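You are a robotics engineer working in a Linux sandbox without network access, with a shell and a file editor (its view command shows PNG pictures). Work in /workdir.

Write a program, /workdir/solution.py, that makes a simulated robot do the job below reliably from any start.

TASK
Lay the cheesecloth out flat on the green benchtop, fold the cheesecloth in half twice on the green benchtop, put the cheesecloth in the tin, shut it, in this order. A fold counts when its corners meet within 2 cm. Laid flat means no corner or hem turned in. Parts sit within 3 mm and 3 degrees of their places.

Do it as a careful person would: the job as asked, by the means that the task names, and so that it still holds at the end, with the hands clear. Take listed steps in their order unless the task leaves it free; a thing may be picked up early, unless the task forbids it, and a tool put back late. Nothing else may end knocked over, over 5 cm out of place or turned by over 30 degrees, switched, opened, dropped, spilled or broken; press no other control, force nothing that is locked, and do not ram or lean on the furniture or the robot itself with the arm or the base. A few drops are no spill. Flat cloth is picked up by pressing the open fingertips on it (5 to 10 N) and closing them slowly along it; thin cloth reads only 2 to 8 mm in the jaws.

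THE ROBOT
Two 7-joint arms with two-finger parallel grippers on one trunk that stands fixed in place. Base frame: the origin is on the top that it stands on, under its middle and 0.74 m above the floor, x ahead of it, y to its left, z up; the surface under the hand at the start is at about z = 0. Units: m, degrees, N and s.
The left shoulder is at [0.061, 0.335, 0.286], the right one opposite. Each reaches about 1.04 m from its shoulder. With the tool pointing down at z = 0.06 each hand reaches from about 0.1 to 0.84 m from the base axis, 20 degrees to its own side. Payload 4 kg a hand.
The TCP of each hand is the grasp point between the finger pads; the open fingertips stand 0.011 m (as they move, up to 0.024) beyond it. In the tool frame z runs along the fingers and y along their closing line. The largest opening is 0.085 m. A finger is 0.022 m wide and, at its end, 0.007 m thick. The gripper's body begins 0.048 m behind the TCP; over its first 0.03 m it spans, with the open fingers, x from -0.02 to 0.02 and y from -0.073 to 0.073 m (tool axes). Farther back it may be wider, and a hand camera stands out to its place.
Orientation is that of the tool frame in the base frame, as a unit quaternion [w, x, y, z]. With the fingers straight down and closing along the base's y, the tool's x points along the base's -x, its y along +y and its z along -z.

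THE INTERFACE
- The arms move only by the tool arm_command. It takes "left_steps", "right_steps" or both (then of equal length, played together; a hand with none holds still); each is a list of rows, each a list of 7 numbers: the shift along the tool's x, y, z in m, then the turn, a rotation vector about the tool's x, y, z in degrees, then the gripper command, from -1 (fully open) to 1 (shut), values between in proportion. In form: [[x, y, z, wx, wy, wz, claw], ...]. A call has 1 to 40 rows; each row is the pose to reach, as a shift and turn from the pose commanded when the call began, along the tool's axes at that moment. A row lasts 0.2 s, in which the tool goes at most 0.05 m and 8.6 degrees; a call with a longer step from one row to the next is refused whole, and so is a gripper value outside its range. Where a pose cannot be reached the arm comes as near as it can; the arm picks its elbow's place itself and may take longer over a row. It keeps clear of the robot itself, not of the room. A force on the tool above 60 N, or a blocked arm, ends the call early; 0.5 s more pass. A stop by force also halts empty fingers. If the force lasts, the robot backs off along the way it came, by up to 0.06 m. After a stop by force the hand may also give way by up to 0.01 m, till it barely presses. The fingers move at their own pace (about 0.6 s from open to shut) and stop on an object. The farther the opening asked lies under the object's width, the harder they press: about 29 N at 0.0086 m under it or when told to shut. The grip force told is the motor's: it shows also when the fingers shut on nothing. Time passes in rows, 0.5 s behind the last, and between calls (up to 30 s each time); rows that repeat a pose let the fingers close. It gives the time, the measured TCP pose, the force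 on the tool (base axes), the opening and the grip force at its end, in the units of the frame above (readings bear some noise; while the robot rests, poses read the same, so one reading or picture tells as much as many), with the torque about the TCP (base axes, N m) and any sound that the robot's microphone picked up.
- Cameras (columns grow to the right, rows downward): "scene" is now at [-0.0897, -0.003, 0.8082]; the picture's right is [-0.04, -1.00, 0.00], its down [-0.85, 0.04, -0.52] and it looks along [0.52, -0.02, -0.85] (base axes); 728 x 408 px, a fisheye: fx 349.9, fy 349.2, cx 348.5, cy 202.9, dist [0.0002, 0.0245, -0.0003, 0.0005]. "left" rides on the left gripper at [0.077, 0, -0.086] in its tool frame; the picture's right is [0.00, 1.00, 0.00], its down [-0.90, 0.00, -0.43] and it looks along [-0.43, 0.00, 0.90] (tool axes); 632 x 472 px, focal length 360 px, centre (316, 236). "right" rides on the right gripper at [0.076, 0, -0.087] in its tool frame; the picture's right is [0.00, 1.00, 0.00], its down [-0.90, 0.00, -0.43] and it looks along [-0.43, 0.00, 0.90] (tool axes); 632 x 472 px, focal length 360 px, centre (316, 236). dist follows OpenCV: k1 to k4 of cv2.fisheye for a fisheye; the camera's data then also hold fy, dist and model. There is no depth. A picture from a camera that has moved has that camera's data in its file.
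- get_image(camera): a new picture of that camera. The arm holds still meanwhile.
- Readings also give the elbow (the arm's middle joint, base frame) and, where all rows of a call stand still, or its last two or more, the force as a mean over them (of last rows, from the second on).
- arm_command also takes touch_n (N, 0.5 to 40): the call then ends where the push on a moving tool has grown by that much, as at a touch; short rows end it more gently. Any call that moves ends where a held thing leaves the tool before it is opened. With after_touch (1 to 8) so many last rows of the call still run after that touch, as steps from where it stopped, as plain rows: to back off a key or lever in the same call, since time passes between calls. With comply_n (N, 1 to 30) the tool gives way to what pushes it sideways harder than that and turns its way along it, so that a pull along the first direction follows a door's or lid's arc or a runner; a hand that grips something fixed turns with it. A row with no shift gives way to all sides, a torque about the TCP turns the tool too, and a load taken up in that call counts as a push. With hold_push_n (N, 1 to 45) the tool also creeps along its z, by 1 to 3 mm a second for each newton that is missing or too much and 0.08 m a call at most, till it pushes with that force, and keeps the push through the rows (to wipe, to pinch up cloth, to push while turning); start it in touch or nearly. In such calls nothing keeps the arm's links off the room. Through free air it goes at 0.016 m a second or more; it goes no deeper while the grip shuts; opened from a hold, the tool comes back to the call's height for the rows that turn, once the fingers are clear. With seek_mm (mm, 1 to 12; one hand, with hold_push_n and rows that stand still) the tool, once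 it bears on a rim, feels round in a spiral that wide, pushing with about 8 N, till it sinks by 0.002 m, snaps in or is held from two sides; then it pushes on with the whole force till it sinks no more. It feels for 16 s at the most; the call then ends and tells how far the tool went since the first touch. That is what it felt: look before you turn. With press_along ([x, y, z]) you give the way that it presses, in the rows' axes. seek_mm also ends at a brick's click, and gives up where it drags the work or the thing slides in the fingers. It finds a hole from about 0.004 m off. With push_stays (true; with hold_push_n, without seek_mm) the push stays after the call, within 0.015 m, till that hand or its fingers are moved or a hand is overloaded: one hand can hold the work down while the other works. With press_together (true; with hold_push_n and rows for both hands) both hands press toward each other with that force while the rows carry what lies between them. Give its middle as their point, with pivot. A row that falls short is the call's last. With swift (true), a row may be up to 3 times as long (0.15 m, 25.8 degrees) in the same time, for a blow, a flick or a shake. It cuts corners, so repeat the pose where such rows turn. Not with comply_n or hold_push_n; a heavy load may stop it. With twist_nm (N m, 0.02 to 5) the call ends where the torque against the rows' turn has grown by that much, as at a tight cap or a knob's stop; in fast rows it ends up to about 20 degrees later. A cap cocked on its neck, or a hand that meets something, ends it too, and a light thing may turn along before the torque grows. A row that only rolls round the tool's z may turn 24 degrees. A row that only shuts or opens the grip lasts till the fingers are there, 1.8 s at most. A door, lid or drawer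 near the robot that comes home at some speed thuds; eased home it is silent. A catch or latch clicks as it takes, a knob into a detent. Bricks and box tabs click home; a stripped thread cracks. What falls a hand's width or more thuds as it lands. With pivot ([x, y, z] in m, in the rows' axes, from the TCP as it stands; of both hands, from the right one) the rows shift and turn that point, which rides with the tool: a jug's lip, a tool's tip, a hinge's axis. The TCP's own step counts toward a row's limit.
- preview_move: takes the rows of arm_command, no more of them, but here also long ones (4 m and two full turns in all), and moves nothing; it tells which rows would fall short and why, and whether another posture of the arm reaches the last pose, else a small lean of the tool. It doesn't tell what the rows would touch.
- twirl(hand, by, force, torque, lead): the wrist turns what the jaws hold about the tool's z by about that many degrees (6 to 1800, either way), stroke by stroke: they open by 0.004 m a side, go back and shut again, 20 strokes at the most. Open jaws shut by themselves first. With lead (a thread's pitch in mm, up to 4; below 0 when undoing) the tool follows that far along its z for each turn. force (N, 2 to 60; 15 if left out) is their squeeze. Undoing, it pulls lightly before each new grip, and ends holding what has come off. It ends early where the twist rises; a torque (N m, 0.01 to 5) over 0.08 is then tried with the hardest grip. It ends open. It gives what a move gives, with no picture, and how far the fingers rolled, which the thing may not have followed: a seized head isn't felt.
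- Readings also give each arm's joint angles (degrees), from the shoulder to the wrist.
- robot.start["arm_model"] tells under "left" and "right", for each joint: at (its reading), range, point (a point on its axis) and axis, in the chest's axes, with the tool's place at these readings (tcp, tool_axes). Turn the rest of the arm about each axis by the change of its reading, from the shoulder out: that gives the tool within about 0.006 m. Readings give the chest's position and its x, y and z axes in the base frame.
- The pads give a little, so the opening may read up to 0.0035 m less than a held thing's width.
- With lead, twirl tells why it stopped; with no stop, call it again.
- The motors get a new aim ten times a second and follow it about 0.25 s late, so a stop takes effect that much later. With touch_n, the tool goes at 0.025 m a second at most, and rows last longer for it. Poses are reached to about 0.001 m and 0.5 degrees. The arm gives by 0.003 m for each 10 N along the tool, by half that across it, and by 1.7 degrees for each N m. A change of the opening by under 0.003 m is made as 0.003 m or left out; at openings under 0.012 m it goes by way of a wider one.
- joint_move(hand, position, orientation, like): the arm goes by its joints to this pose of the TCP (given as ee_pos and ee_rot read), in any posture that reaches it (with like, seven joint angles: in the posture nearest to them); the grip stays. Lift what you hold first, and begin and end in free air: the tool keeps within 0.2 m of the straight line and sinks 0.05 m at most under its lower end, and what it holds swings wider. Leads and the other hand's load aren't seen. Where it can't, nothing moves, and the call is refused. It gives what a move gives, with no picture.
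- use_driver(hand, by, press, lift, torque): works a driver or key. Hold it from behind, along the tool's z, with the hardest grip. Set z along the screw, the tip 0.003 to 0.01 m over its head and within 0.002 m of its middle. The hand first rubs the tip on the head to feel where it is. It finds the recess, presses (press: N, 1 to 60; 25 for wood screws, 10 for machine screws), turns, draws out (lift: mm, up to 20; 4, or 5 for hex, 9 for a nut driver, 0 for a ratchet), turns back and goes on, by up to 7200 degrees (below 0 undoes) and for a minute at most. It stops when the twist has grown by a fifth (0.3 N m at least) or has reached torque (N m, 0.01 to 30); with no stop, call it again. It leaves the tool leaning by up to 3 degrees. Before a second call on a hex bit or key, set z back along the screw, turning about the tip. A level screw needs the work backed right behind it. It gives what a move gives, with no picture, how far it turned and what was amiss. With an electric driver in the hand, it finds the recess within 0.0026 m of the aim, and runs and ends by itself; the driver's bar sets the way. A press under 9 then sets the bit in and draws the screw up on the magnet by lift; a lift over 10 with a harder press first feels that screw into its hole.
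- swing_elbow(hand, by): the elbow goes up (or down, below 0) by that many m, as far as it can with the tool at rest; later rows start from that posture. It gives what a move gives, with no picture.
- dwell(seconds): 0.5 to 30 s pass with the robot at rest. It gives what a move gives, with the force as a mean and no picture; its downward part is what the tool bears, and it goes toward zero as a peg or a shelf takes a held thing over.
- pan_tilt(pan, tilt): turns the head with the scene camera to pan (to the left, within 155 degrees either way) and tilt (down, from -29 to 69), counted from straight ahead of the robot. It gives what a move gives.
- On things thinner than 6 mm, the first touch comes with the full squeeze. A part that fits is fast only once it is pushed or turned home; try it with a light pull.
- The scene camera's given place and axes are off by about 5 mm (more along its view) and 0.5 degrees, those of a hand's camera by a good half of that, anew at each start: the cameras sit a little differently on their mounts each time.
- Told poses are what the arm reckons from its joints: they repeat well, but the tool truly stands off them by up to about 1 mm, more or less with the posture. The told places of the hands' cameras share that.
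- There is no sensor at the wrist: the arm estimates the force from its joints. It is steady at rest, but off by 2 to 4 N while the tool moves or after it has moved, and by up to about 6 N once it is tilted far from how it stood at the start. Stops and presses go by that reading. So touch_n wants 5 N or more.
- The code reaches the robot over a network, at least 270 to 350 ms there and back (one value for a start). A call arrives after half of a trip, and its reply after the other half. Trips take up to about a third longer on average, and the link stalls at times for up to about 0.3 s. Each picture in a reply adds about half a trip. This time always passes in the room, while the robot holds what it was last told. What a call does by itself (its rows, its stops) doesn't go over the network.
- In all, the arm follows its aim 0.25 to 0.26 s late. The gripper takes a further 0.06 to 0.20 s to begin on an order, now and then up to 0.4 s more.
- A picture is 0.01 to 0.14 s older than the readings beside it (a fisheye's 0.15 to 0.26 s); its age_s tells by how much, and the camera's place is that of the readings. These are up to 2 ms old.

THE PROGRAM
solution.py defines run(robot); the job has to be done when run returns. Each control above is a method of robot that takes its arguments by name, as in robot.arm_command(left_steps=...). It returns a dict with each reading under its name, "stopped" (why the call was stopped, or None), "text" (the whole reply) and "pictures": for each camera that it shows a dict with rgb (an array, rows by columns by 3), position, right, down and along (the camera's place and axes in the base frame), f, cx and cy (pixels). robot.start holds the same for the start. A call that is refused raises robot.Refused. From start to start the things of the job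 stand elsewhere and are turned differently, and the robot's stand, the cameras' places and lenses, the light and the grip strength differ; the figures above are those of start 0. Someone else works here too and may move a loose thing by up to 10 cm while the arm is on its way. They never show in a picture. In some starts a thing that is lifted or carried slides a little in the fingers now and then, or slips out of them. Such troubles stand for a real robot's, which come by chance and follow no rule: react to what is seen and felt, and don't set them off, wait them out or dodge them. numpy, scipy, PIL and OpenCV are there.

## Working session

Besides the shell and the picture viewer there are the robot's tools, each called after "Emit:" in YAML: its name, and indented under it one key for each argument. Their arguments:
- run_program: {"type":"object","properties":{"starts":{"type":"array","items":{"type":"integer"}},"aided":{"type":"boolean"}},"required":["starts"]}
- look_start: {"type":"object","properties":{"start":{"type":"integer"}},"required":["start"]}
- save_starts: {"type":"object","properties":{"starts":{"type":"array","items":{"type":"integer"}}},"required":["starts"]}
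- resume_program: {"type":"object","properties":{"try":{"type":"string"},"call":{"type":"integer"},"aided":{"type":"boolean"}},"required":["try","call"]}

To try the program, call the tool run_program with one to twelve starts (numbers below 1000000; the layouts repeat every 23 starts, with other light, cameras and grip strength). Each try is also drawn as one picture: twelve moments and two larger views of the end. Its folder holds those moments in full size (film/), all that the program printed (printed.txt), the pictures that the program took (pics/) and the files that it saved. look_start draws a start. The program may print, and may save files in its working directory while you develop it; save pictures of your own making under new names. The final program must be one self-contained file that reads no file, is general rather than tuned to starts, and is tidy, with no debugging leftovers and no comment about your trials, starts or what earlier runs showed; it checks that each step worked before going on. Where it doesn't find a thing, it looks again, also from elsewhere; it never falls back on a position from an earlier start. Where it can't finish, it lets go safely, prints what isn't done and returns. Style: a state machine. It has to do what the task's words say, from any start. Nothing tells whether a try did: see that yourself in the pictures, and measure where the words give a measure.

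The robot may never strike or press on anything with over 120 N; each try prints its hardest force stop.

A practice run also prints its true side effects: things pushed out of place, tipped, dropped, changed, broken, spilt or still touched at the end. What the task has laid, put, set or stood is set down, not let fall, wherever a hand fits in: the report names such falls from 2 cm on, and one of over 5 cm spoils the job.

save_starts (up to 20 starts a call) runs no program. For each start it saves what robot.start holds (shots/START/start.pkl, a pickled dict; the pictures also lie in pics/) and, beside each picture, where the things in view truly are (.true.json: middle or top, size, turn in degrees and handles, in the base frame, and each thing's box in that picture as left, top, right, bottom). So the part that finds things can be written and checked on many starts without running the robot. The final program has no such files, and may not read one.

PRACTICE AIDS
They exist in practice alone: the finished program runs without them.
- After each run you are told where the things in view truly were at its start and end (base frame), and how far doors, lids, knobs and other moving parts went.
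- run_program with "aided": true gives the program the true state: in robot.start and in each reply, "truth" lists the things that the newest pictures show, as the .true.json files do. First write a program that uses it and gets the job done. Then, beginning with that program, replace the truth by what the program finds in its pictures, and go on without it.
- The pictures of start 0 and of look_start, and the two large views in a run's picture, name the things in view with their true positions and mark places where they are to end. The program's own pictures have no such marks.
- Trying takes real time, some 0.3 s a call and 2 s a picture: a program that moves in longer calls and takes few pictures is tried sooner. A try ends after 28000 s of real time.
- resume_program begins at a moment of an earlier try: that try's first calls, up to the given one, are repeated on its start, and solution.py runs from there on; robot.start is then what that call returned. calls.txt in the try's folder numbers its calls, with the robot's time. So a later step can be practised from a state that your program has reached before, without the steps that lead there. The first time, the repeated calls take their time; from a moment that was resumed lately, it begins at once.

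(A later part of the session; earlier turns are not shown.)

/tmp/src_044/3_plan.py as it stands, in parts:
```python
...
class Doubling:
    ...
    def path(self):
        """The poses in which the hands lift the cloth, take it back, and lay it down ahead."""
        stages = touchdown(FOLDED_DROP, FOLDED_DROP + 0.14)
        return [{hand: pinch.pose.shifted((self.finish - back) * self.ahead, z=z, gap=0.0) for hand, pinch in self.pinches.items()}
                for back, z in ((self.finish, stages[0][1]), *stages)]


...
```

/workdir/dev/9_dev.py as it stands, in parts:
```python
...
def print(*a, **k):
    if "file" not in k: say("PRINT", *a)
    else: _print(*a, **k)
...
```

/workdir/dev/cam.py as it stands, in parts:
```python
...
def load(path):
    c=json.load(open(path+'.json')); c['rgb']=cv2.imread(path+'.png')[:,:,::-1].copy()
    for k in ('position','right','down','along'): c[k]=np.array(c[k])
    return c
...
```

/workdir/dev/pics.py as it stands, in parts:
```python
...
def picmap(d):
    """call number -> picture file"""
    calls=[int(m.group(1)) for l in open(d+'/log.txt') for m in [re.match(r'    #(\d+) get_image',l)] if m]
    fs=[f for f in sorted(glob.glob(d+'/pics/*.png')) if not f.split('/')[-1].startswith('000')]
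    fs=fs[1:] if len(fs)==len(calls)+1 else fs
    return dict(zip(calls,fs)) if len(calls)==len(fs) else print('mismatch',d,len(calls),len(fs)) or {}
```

View /tmp/m.png

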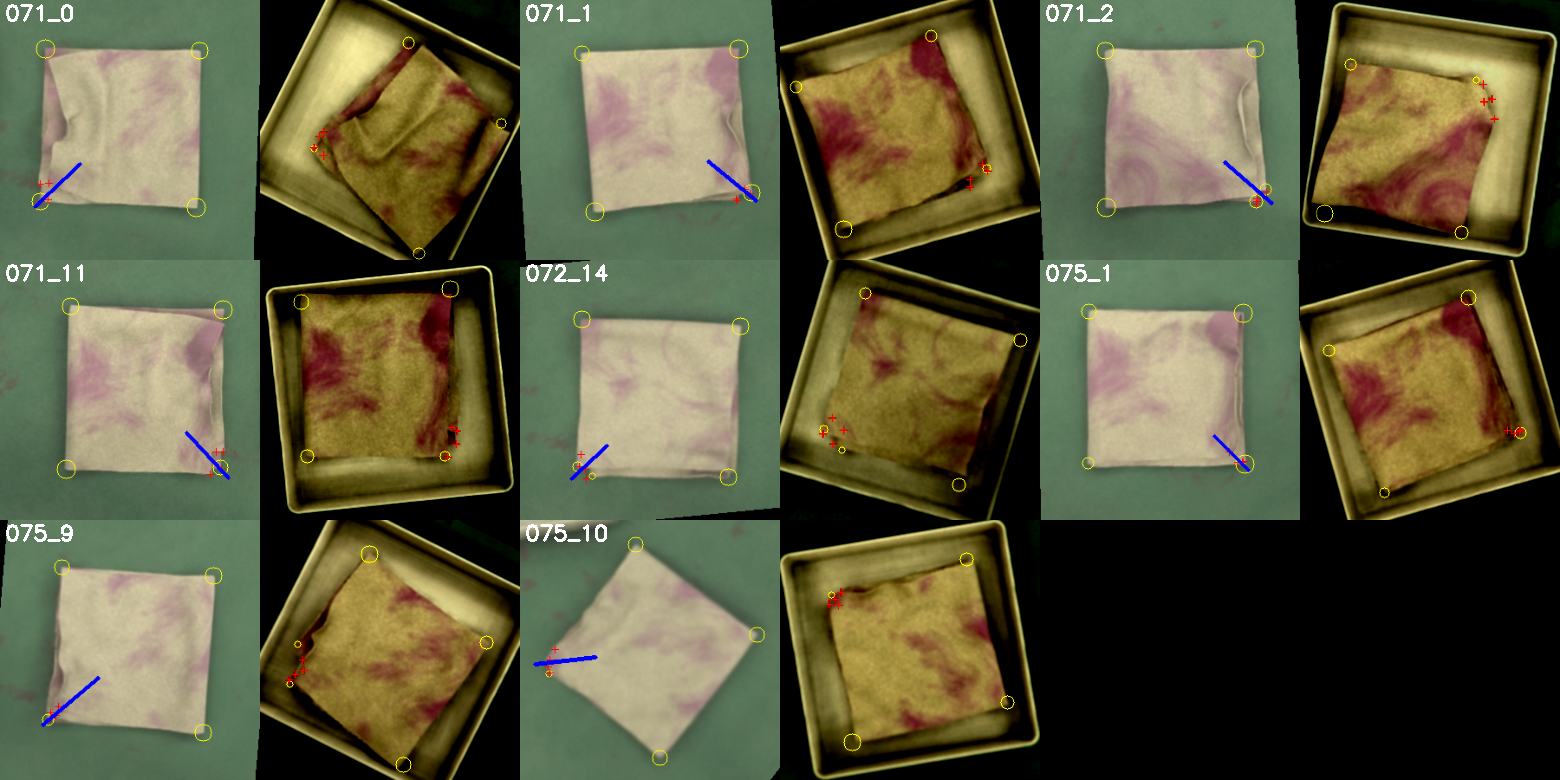

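```bash
cd /workdir; python3 dev/f2.py 086; python3 - <<'E'
import glob,re,json,numpy as np,cv2
# close-ups of the packet's loose corner
ims=[]
for d in sorted(glob.glob('/workdir/runs/086_*'), key=lambda s:int(s.split('start')[-1])):
    L=open(d+'/log.txt').read().split('\n')
    for l in L:
        if l.startswith('  PAIR'):
            n=int(l.split()[2]); c=np.array(json.loads(l[l.index('{"own'):])['own_corners'])
            f=glob.glob(d+'/pics/%03d_*.png'%n)
            if not f: continue
            im=cv2.imread(f[0]); j=json.load(open(f[0][:-4]+'.json')); im=np.uint8(np.clip((np.float32(im)-70)*1.7,0,255))
            A=np.array([j['right'],j['down'],j['along']]); q=(c-j['position'])@A.T; px=q[:,:2]/q[:,2:]*j['f']+[j['cx'],j['cy']]
            for p in px: cv2.circle(im,tuple(np.int32(p)),2,(0,0,255),-1)
            m=np.int32(np.median(px,axis=0)); im=cv2.copyMakeBorder(im,200,200,200,200,0)[m[1]+200-130:m[1]+200+130,m[0]+200-130:m[0]+200+130].copy()
            D=c[:,None]-c[None]; cv2.putText(im,'%s K%d/%d'%(d.split('start')[-1],1000*np.linalg.norm(D,axis=2).max(),1000*np.linalg.norm(D[...,:2],axis=2).max()),(5,20),0,.6,(0,255,255),2); ims.append(im)
print(len(ims))
while len(ims)%6: ims.append(ims[0]*0)
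cv2.imwrite('/tmp/m.png',np.vstack([np.hstack(ims[i:i+6]) for i in range(0,len(ims),6)]))
E
```

```text
086_0 l o6.0 slid -10/-1/0 held -46,11,z23 -32,-8,z40 -> 4,5,z14 8,-13,z15 K30/26 c382
086_0 l o2.9 slid -10/4/43 held -44,18,z23 -43,21,z28 -> -50,8,z12 -30,0,z20 K61/61 c2820
086_1 l o4.8 slid -12/-11/-11 held -43,27,z41 -43,15,z39 -> 10,9,z14 16,0,z7 K19/17 c10
086_1 l o3.7 slid -12/0/0 held -43,21,z43 -37,12,z43 -> 1,6,z11 7,5,z5 K13/12 c295
086_2 r o10.3 slid -11/-7/-8 held -32,0,z15 5,-9,z36 -> 7,-3,z26 21,-16,z3 K45/45 c1021
086_3 l o4.4 slid -8/0/1 held -57,39,z23 -41,2,z43 -> 6,8,z18 11,-2,z4 K21/13 c180
086_3 l o3.2 slid -5/0/0 held -37,4,z24 -5,19,z17 -> -35,4,z18 -1,5,z7 K39/36 c1734
086_4 l o3.7 slid -9/-8/-8 held -49,23,z34 -52,16,z34 -> 1,6,z26 20,-1,z10 K26/20 c91
086_4 l o6.8 slid -10/-7/-7 held -53,7,z15 -45,9,z26 -> 7,-6,z17 12,-3,z6 K18/13 c16
086_4 l o3.7 slid -11/-6/-6 held -22,7,z21 -42,5,z33 -> -16,-1,z14 13,-4,z8 K29/29 c505
086_5 l o8.0 slid -8/6/6 held -129,-12,z10 -8,16,z9 -> -129,-12,z10 -11,0,z14 K131/131 c2727
086_5 l o2.4 slid -5/2/3 held -239,-8,z1 -10,0,z42 -> -238,-1,z1 1,-7,z8 K239/239 c2724
086_6 l o6.5 slid -9/-7/-6 held -57,9,z9 -42,19,z49 -> 6,-3,z13 13,0,z11 K18/16 c0
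086_6 l o6.5 slid -5/4/4 held -63,11,z21 -49,-3,z24 -> -16,0,z25 -1,-7,z13 K23/17 c0
086_7 l o3.2 slid -12/-5/-6 held -50,57,z16 -32,-1,z23 -> -40,55,z22 21,-3,z2 K87/85 c1088
086_8 l o5.3 slid -12/-8/-8 held -50,33,z5 -44,17,z45 -> -1,12,z28 16,-4,z3 K35/25 c28
086_9 l o7.3 slid -8/-6/-5 held -56,40,z8 -43,3,z41 -> 8,6,z17 15,-7,z4 K20/17 c31
086_11 l o6.5 slid -11/-7/-7 held -52,10,z26 -44,10,z25 -> 11,-2,z8 18,1,z9 K20/19 c0
086_11 r o4.5 slid -9/-4/-3 held -57,17,z31 -38,0,z37 -> 0,-1,z19 6,-6,z16 K18/12 c235
086_11 r o6.5 slid -7/-1/-1 held -52,16,z13 -38,5,z40 -> -12,7,z27 8,-4,z5 K33/24 c62
0Traceback (most recent call last):
  File "<stdin>", line 18, in <module>
    return _nx.concatenate(arrs, 0, dtype=dtype, casting=casting)
           ~~~~~~~~~~~~~~~^^^^^^^^^^^^^^^^^^^^^^^^^^^^^^^^^^^^^^^
ValueError: need at least one array to concatenate
```

View /tmp/m.png

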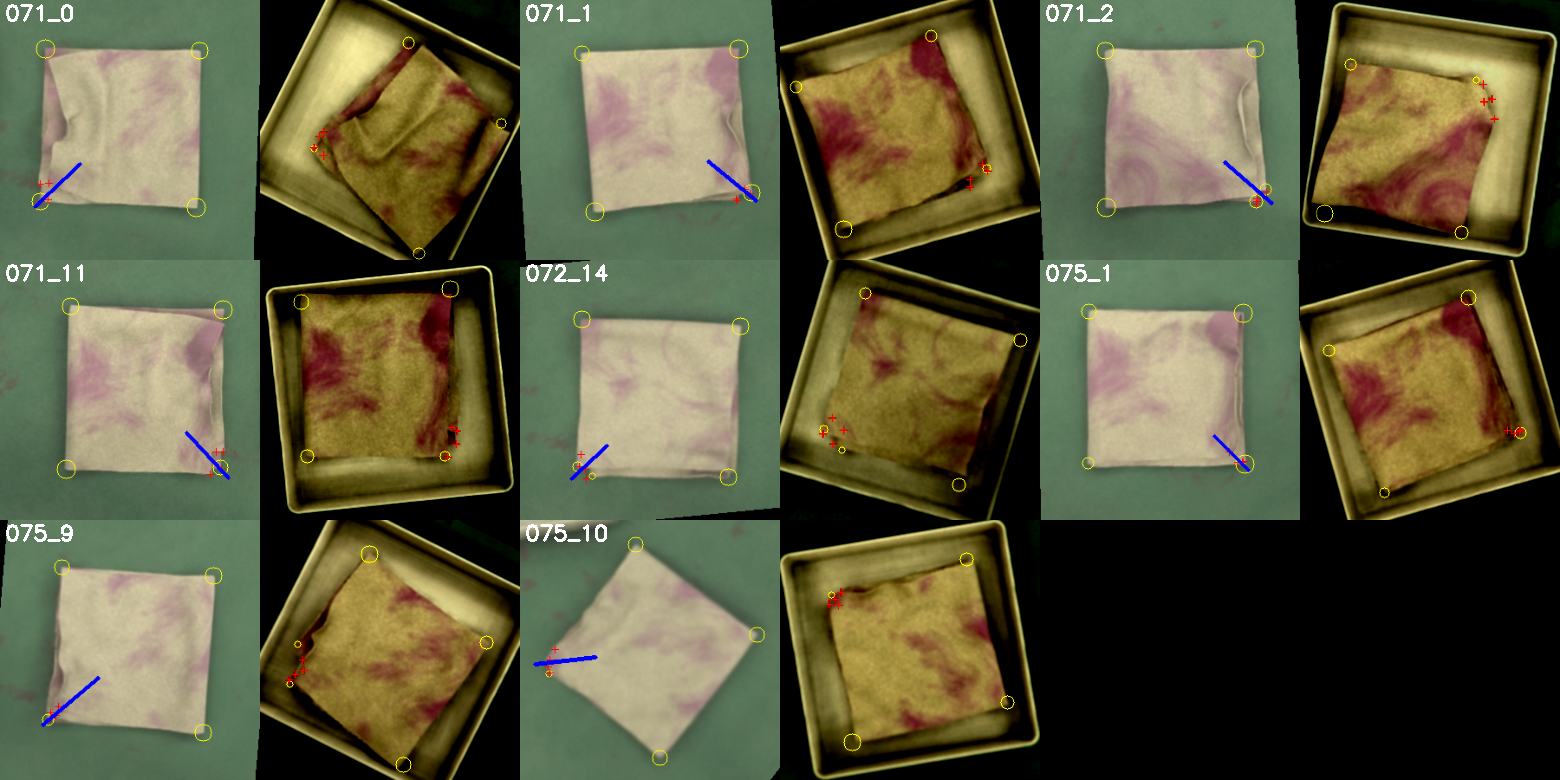

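```bash
cd /workdir; grep -c PAIR runs/086_*/log.txt | tr '\n' ' '; grep PAIR runs/086_start1/log.txt | cut -c1-100; ls runs/086_start1/pics | tr '\n' ' '; cat dev/peeks.py
```

```text
runs/086_start0/log.txt:1 runs/086_start1/log.txt:2 runs/086_start10/log.txt:0 runs/086_start11/log.txt:3 runs/086_start2/log.txt:1 runs/086_start3/log.txt:2 runs/086_start4/log.txt:2 runs/086_start5/log.txt:0 runs/086_start6/log.txt:2 runs/086_start7/log.txt:2 runs/086_start8/log.txt:1 runs/086_start9/log.txt:1   PAIR 90 93 [[-1.0, -0.002], [0.014, 1.0]] {"own_corners": [[0.24, 0.119, 0.014], [0.233, 0.109, 0.
  PAIR 170 173 [[-0.997, 0.071], [0.032, 1.0]] {"own_corners": [[0.242, 0.143, 0.001], [0.247, 0.134
000_left.json 000_left.png 000_right.json 000_right.png 000_scene.json 000_scene.png 008_scene.json 008_scene.png 010_scene.json 010_scene.png 013_left.json 013_left.png 017_left.json 017_left.png 019_left.json 019_left.png 023_left.json 023_left.png 026_right.json 026_right.png 039_left.json 039_left.png 064_left.json 064_left.png 088_left.json 088_left.png 102_left.json 102_left.png 111_left.json 111_left.png 117_left.json 117_left.png 121_left.json 121_left.png 135_left.json 135_left.png 148_left.json 148_left.png 163_left.json 163_left.png 183_left.json 183_left.png 196_left.json 196_left.png 204_left.json 204_left.png 209_left.json 209_left.png 212_left.json 212_left.png 224_left.json 224_left.png 227_right.json 227_right.png 235_right.json 235_right.png 237_right.json 237_right.png 248_left.json 248_left.png 250_left.json 250_left.png 261_left.json 261_left.png import sys,glob,json,cv2,numpy as np
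sys.path.insert(0,'/workdir/dev'); from pics import picmap
cells=[]; folds=int(sys.argv[2])
for d in sorted(glob.glob('/workdir/runs/%s_*'%sys.argv[1]), key=lambda s:int(s.split('start')[-1])):
    m=picmap(d)
    for l in open(d+'/log.txt'):
        if l.startswith('  PEEK'):
            n=int(l.split()[1]); info=json.JSONDecoder().raw_decode(l[l.index('{'):])[0]
            if info['folds']==folds and n in m:
                im=cv2.imread(m[n])[130:472,66:566]; im=cv2.resize(im,(380,260),interpolation=cv2.INTER_AREA)
                cv2.putText(im,'%s #%d o%.1f g%.0f'%(d.split('start')[-1],n,info['opening']*1000,info['gap']*1000),(3,14),0,0.5,(0,255,255),1); cells.append(im)
N=4; cells+=[np.zeros_like(cells[0])]*(-len(cells)%N)
cv2.imwrite('/tmp/p.png',np.vstack([np.hstack(cells[k:k+N]) for k in range(0,len(cells),N)]))
```

```bash
cd /workdir; cat > dev/close.py <<'E'
import glob,re,json,numpy as np,cv2,sys
sys.path.insert(0,'/workdir/dev'); from pics import picmap
ims=[]
for d in sorted(glob.glob('/workdir/runs/%s_*'%sys.argv[1]), key=lambda s:int(s.split('start')[-1])):
    L=open(d+'/log.txt').read().split('\n'); M=picmap(d)
    for l in L:
        if l.startswith('  PAIR'):
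            n=int(l.split()[2]); c=np.array(json.loads(l[l.index('{"own'):])['own_corners'])
            if n not in M: continue
            im=cv2.imread(M[n]); j=json.load(open(M[n][:-4]+'.json')); im=np.uint8(np.clip((np.float32(im)-70)*1.7,0,255))
            A=np.array([j['right'],j['down'],j['along']]); q=(c-j['position'])@A.T; px=q[:,:2]/q[:,2:]*j['f']+[j['cx'],j['cy']]
            for p in px: cv2.circle(im,tuple(map(int,p)),2,(0,0,255),-1)
            m=np.int32(np.median(px,axis=0)); im=cv2.copyMakeBorder(im,200,200,200,200,0)[m[1]+200-130:m[1]+200+130,m[0]+200-130:m[0]+200+130].copy()
            D=c[:,None]-c[None]; cv2.putText(im,'%s K%d/%d'%(d.split('start')[-1],1000*np.linalg.norm(D,axis=2).max(),1000*np.linalg.norm(D[...,:2],axis=2).max()),(5,20),0,.6,(0,255,255),2); ims.append(im)
while len(ims)%6: ims.append(ims[0]*0)
cv2.imwrite('/tmp/m.png',np.vstack([np.hstack(ims[i:i+6]) for i in range(0,len(ims),6)]))
E
python3 dev/close.py 086; sed -i 's/\[130:472,66:566\]; im=cv2.resize(im,(380,260)/; im=cv2.resize(im,(316,236)/; s/^N=4/N=5/' dev/peeks.py; python3 dev/peeks.py 086 2
```

```text
(no output)
```

View /tmp/m.png

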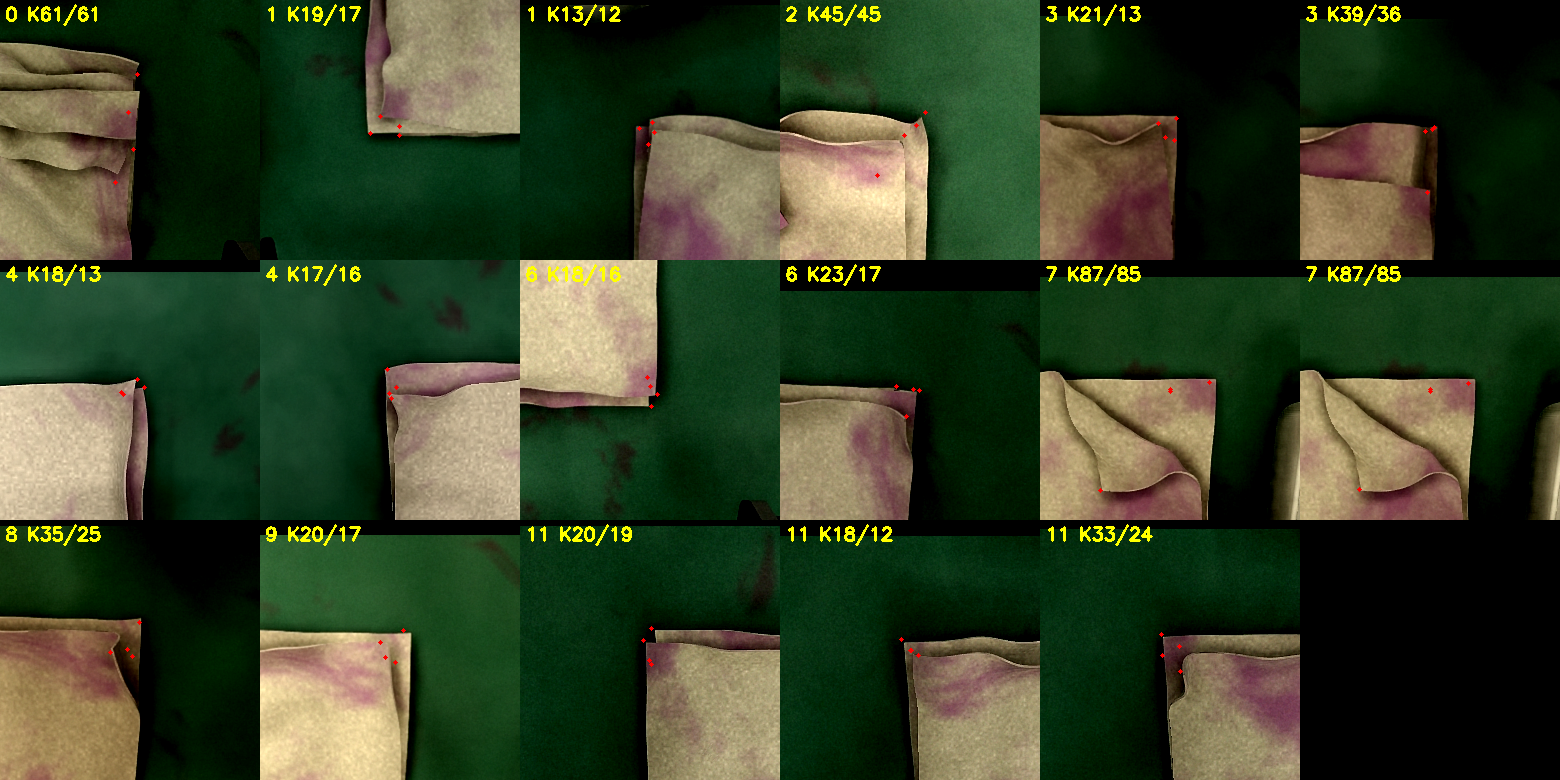

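View /tmp/p.png

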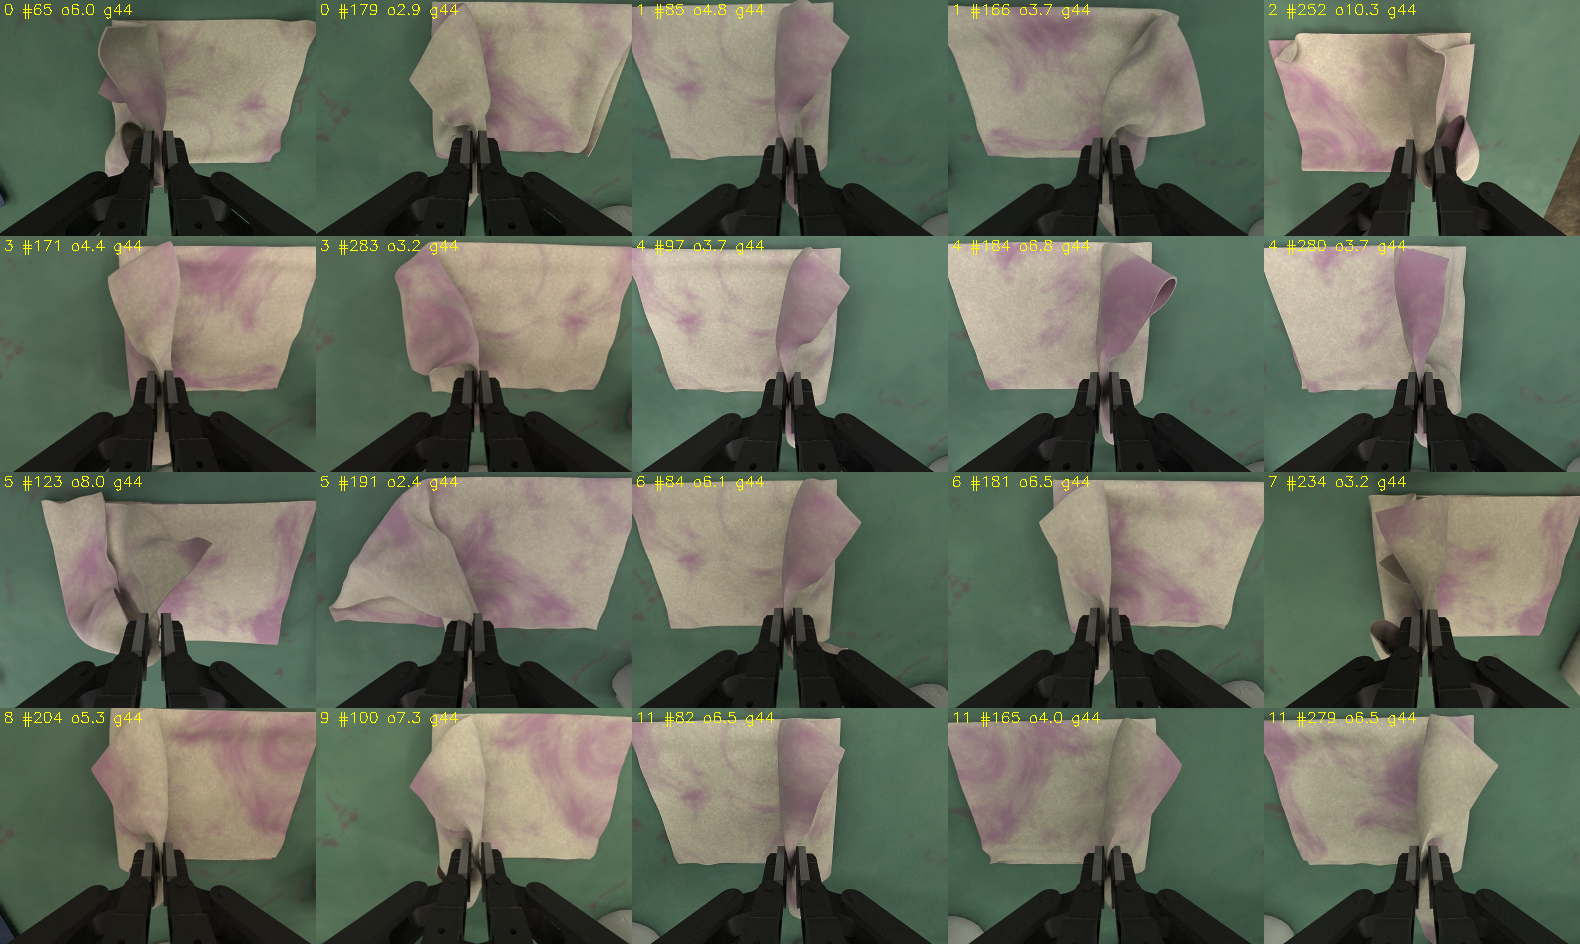

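```bash
cd /workdir; python3 - <<'E'
import glob,cv2,numpy as np
rows=[]
for d,a,b in (('086_start7',0,14),('086_start2',0,14),('086_start10',8,22)):
    fs=sorted(glob.glob('/workdir/runs/%s/v*.png'%d))[a:b]
    c=[cv2.resize(cv2.imread(f)[30:-30,30:-30],(240,240),interpolation=cv2.INTER_AREA) for f in fs]
    for im,f in zip(c,fs): cv2.putText(im,d[9:]+':'+f.split('/')[-1][1:3],(3,14),0,0.45,(0,255,255),1)
    c+=[c[0]*0]*(14-len(c)); rows+=[np.hstack(c[:7]),np.hstack(c[7:])]
cv2.imwrite('/tmp/m.png',np.vstack(rows))
E
```

```text
(no output)
```

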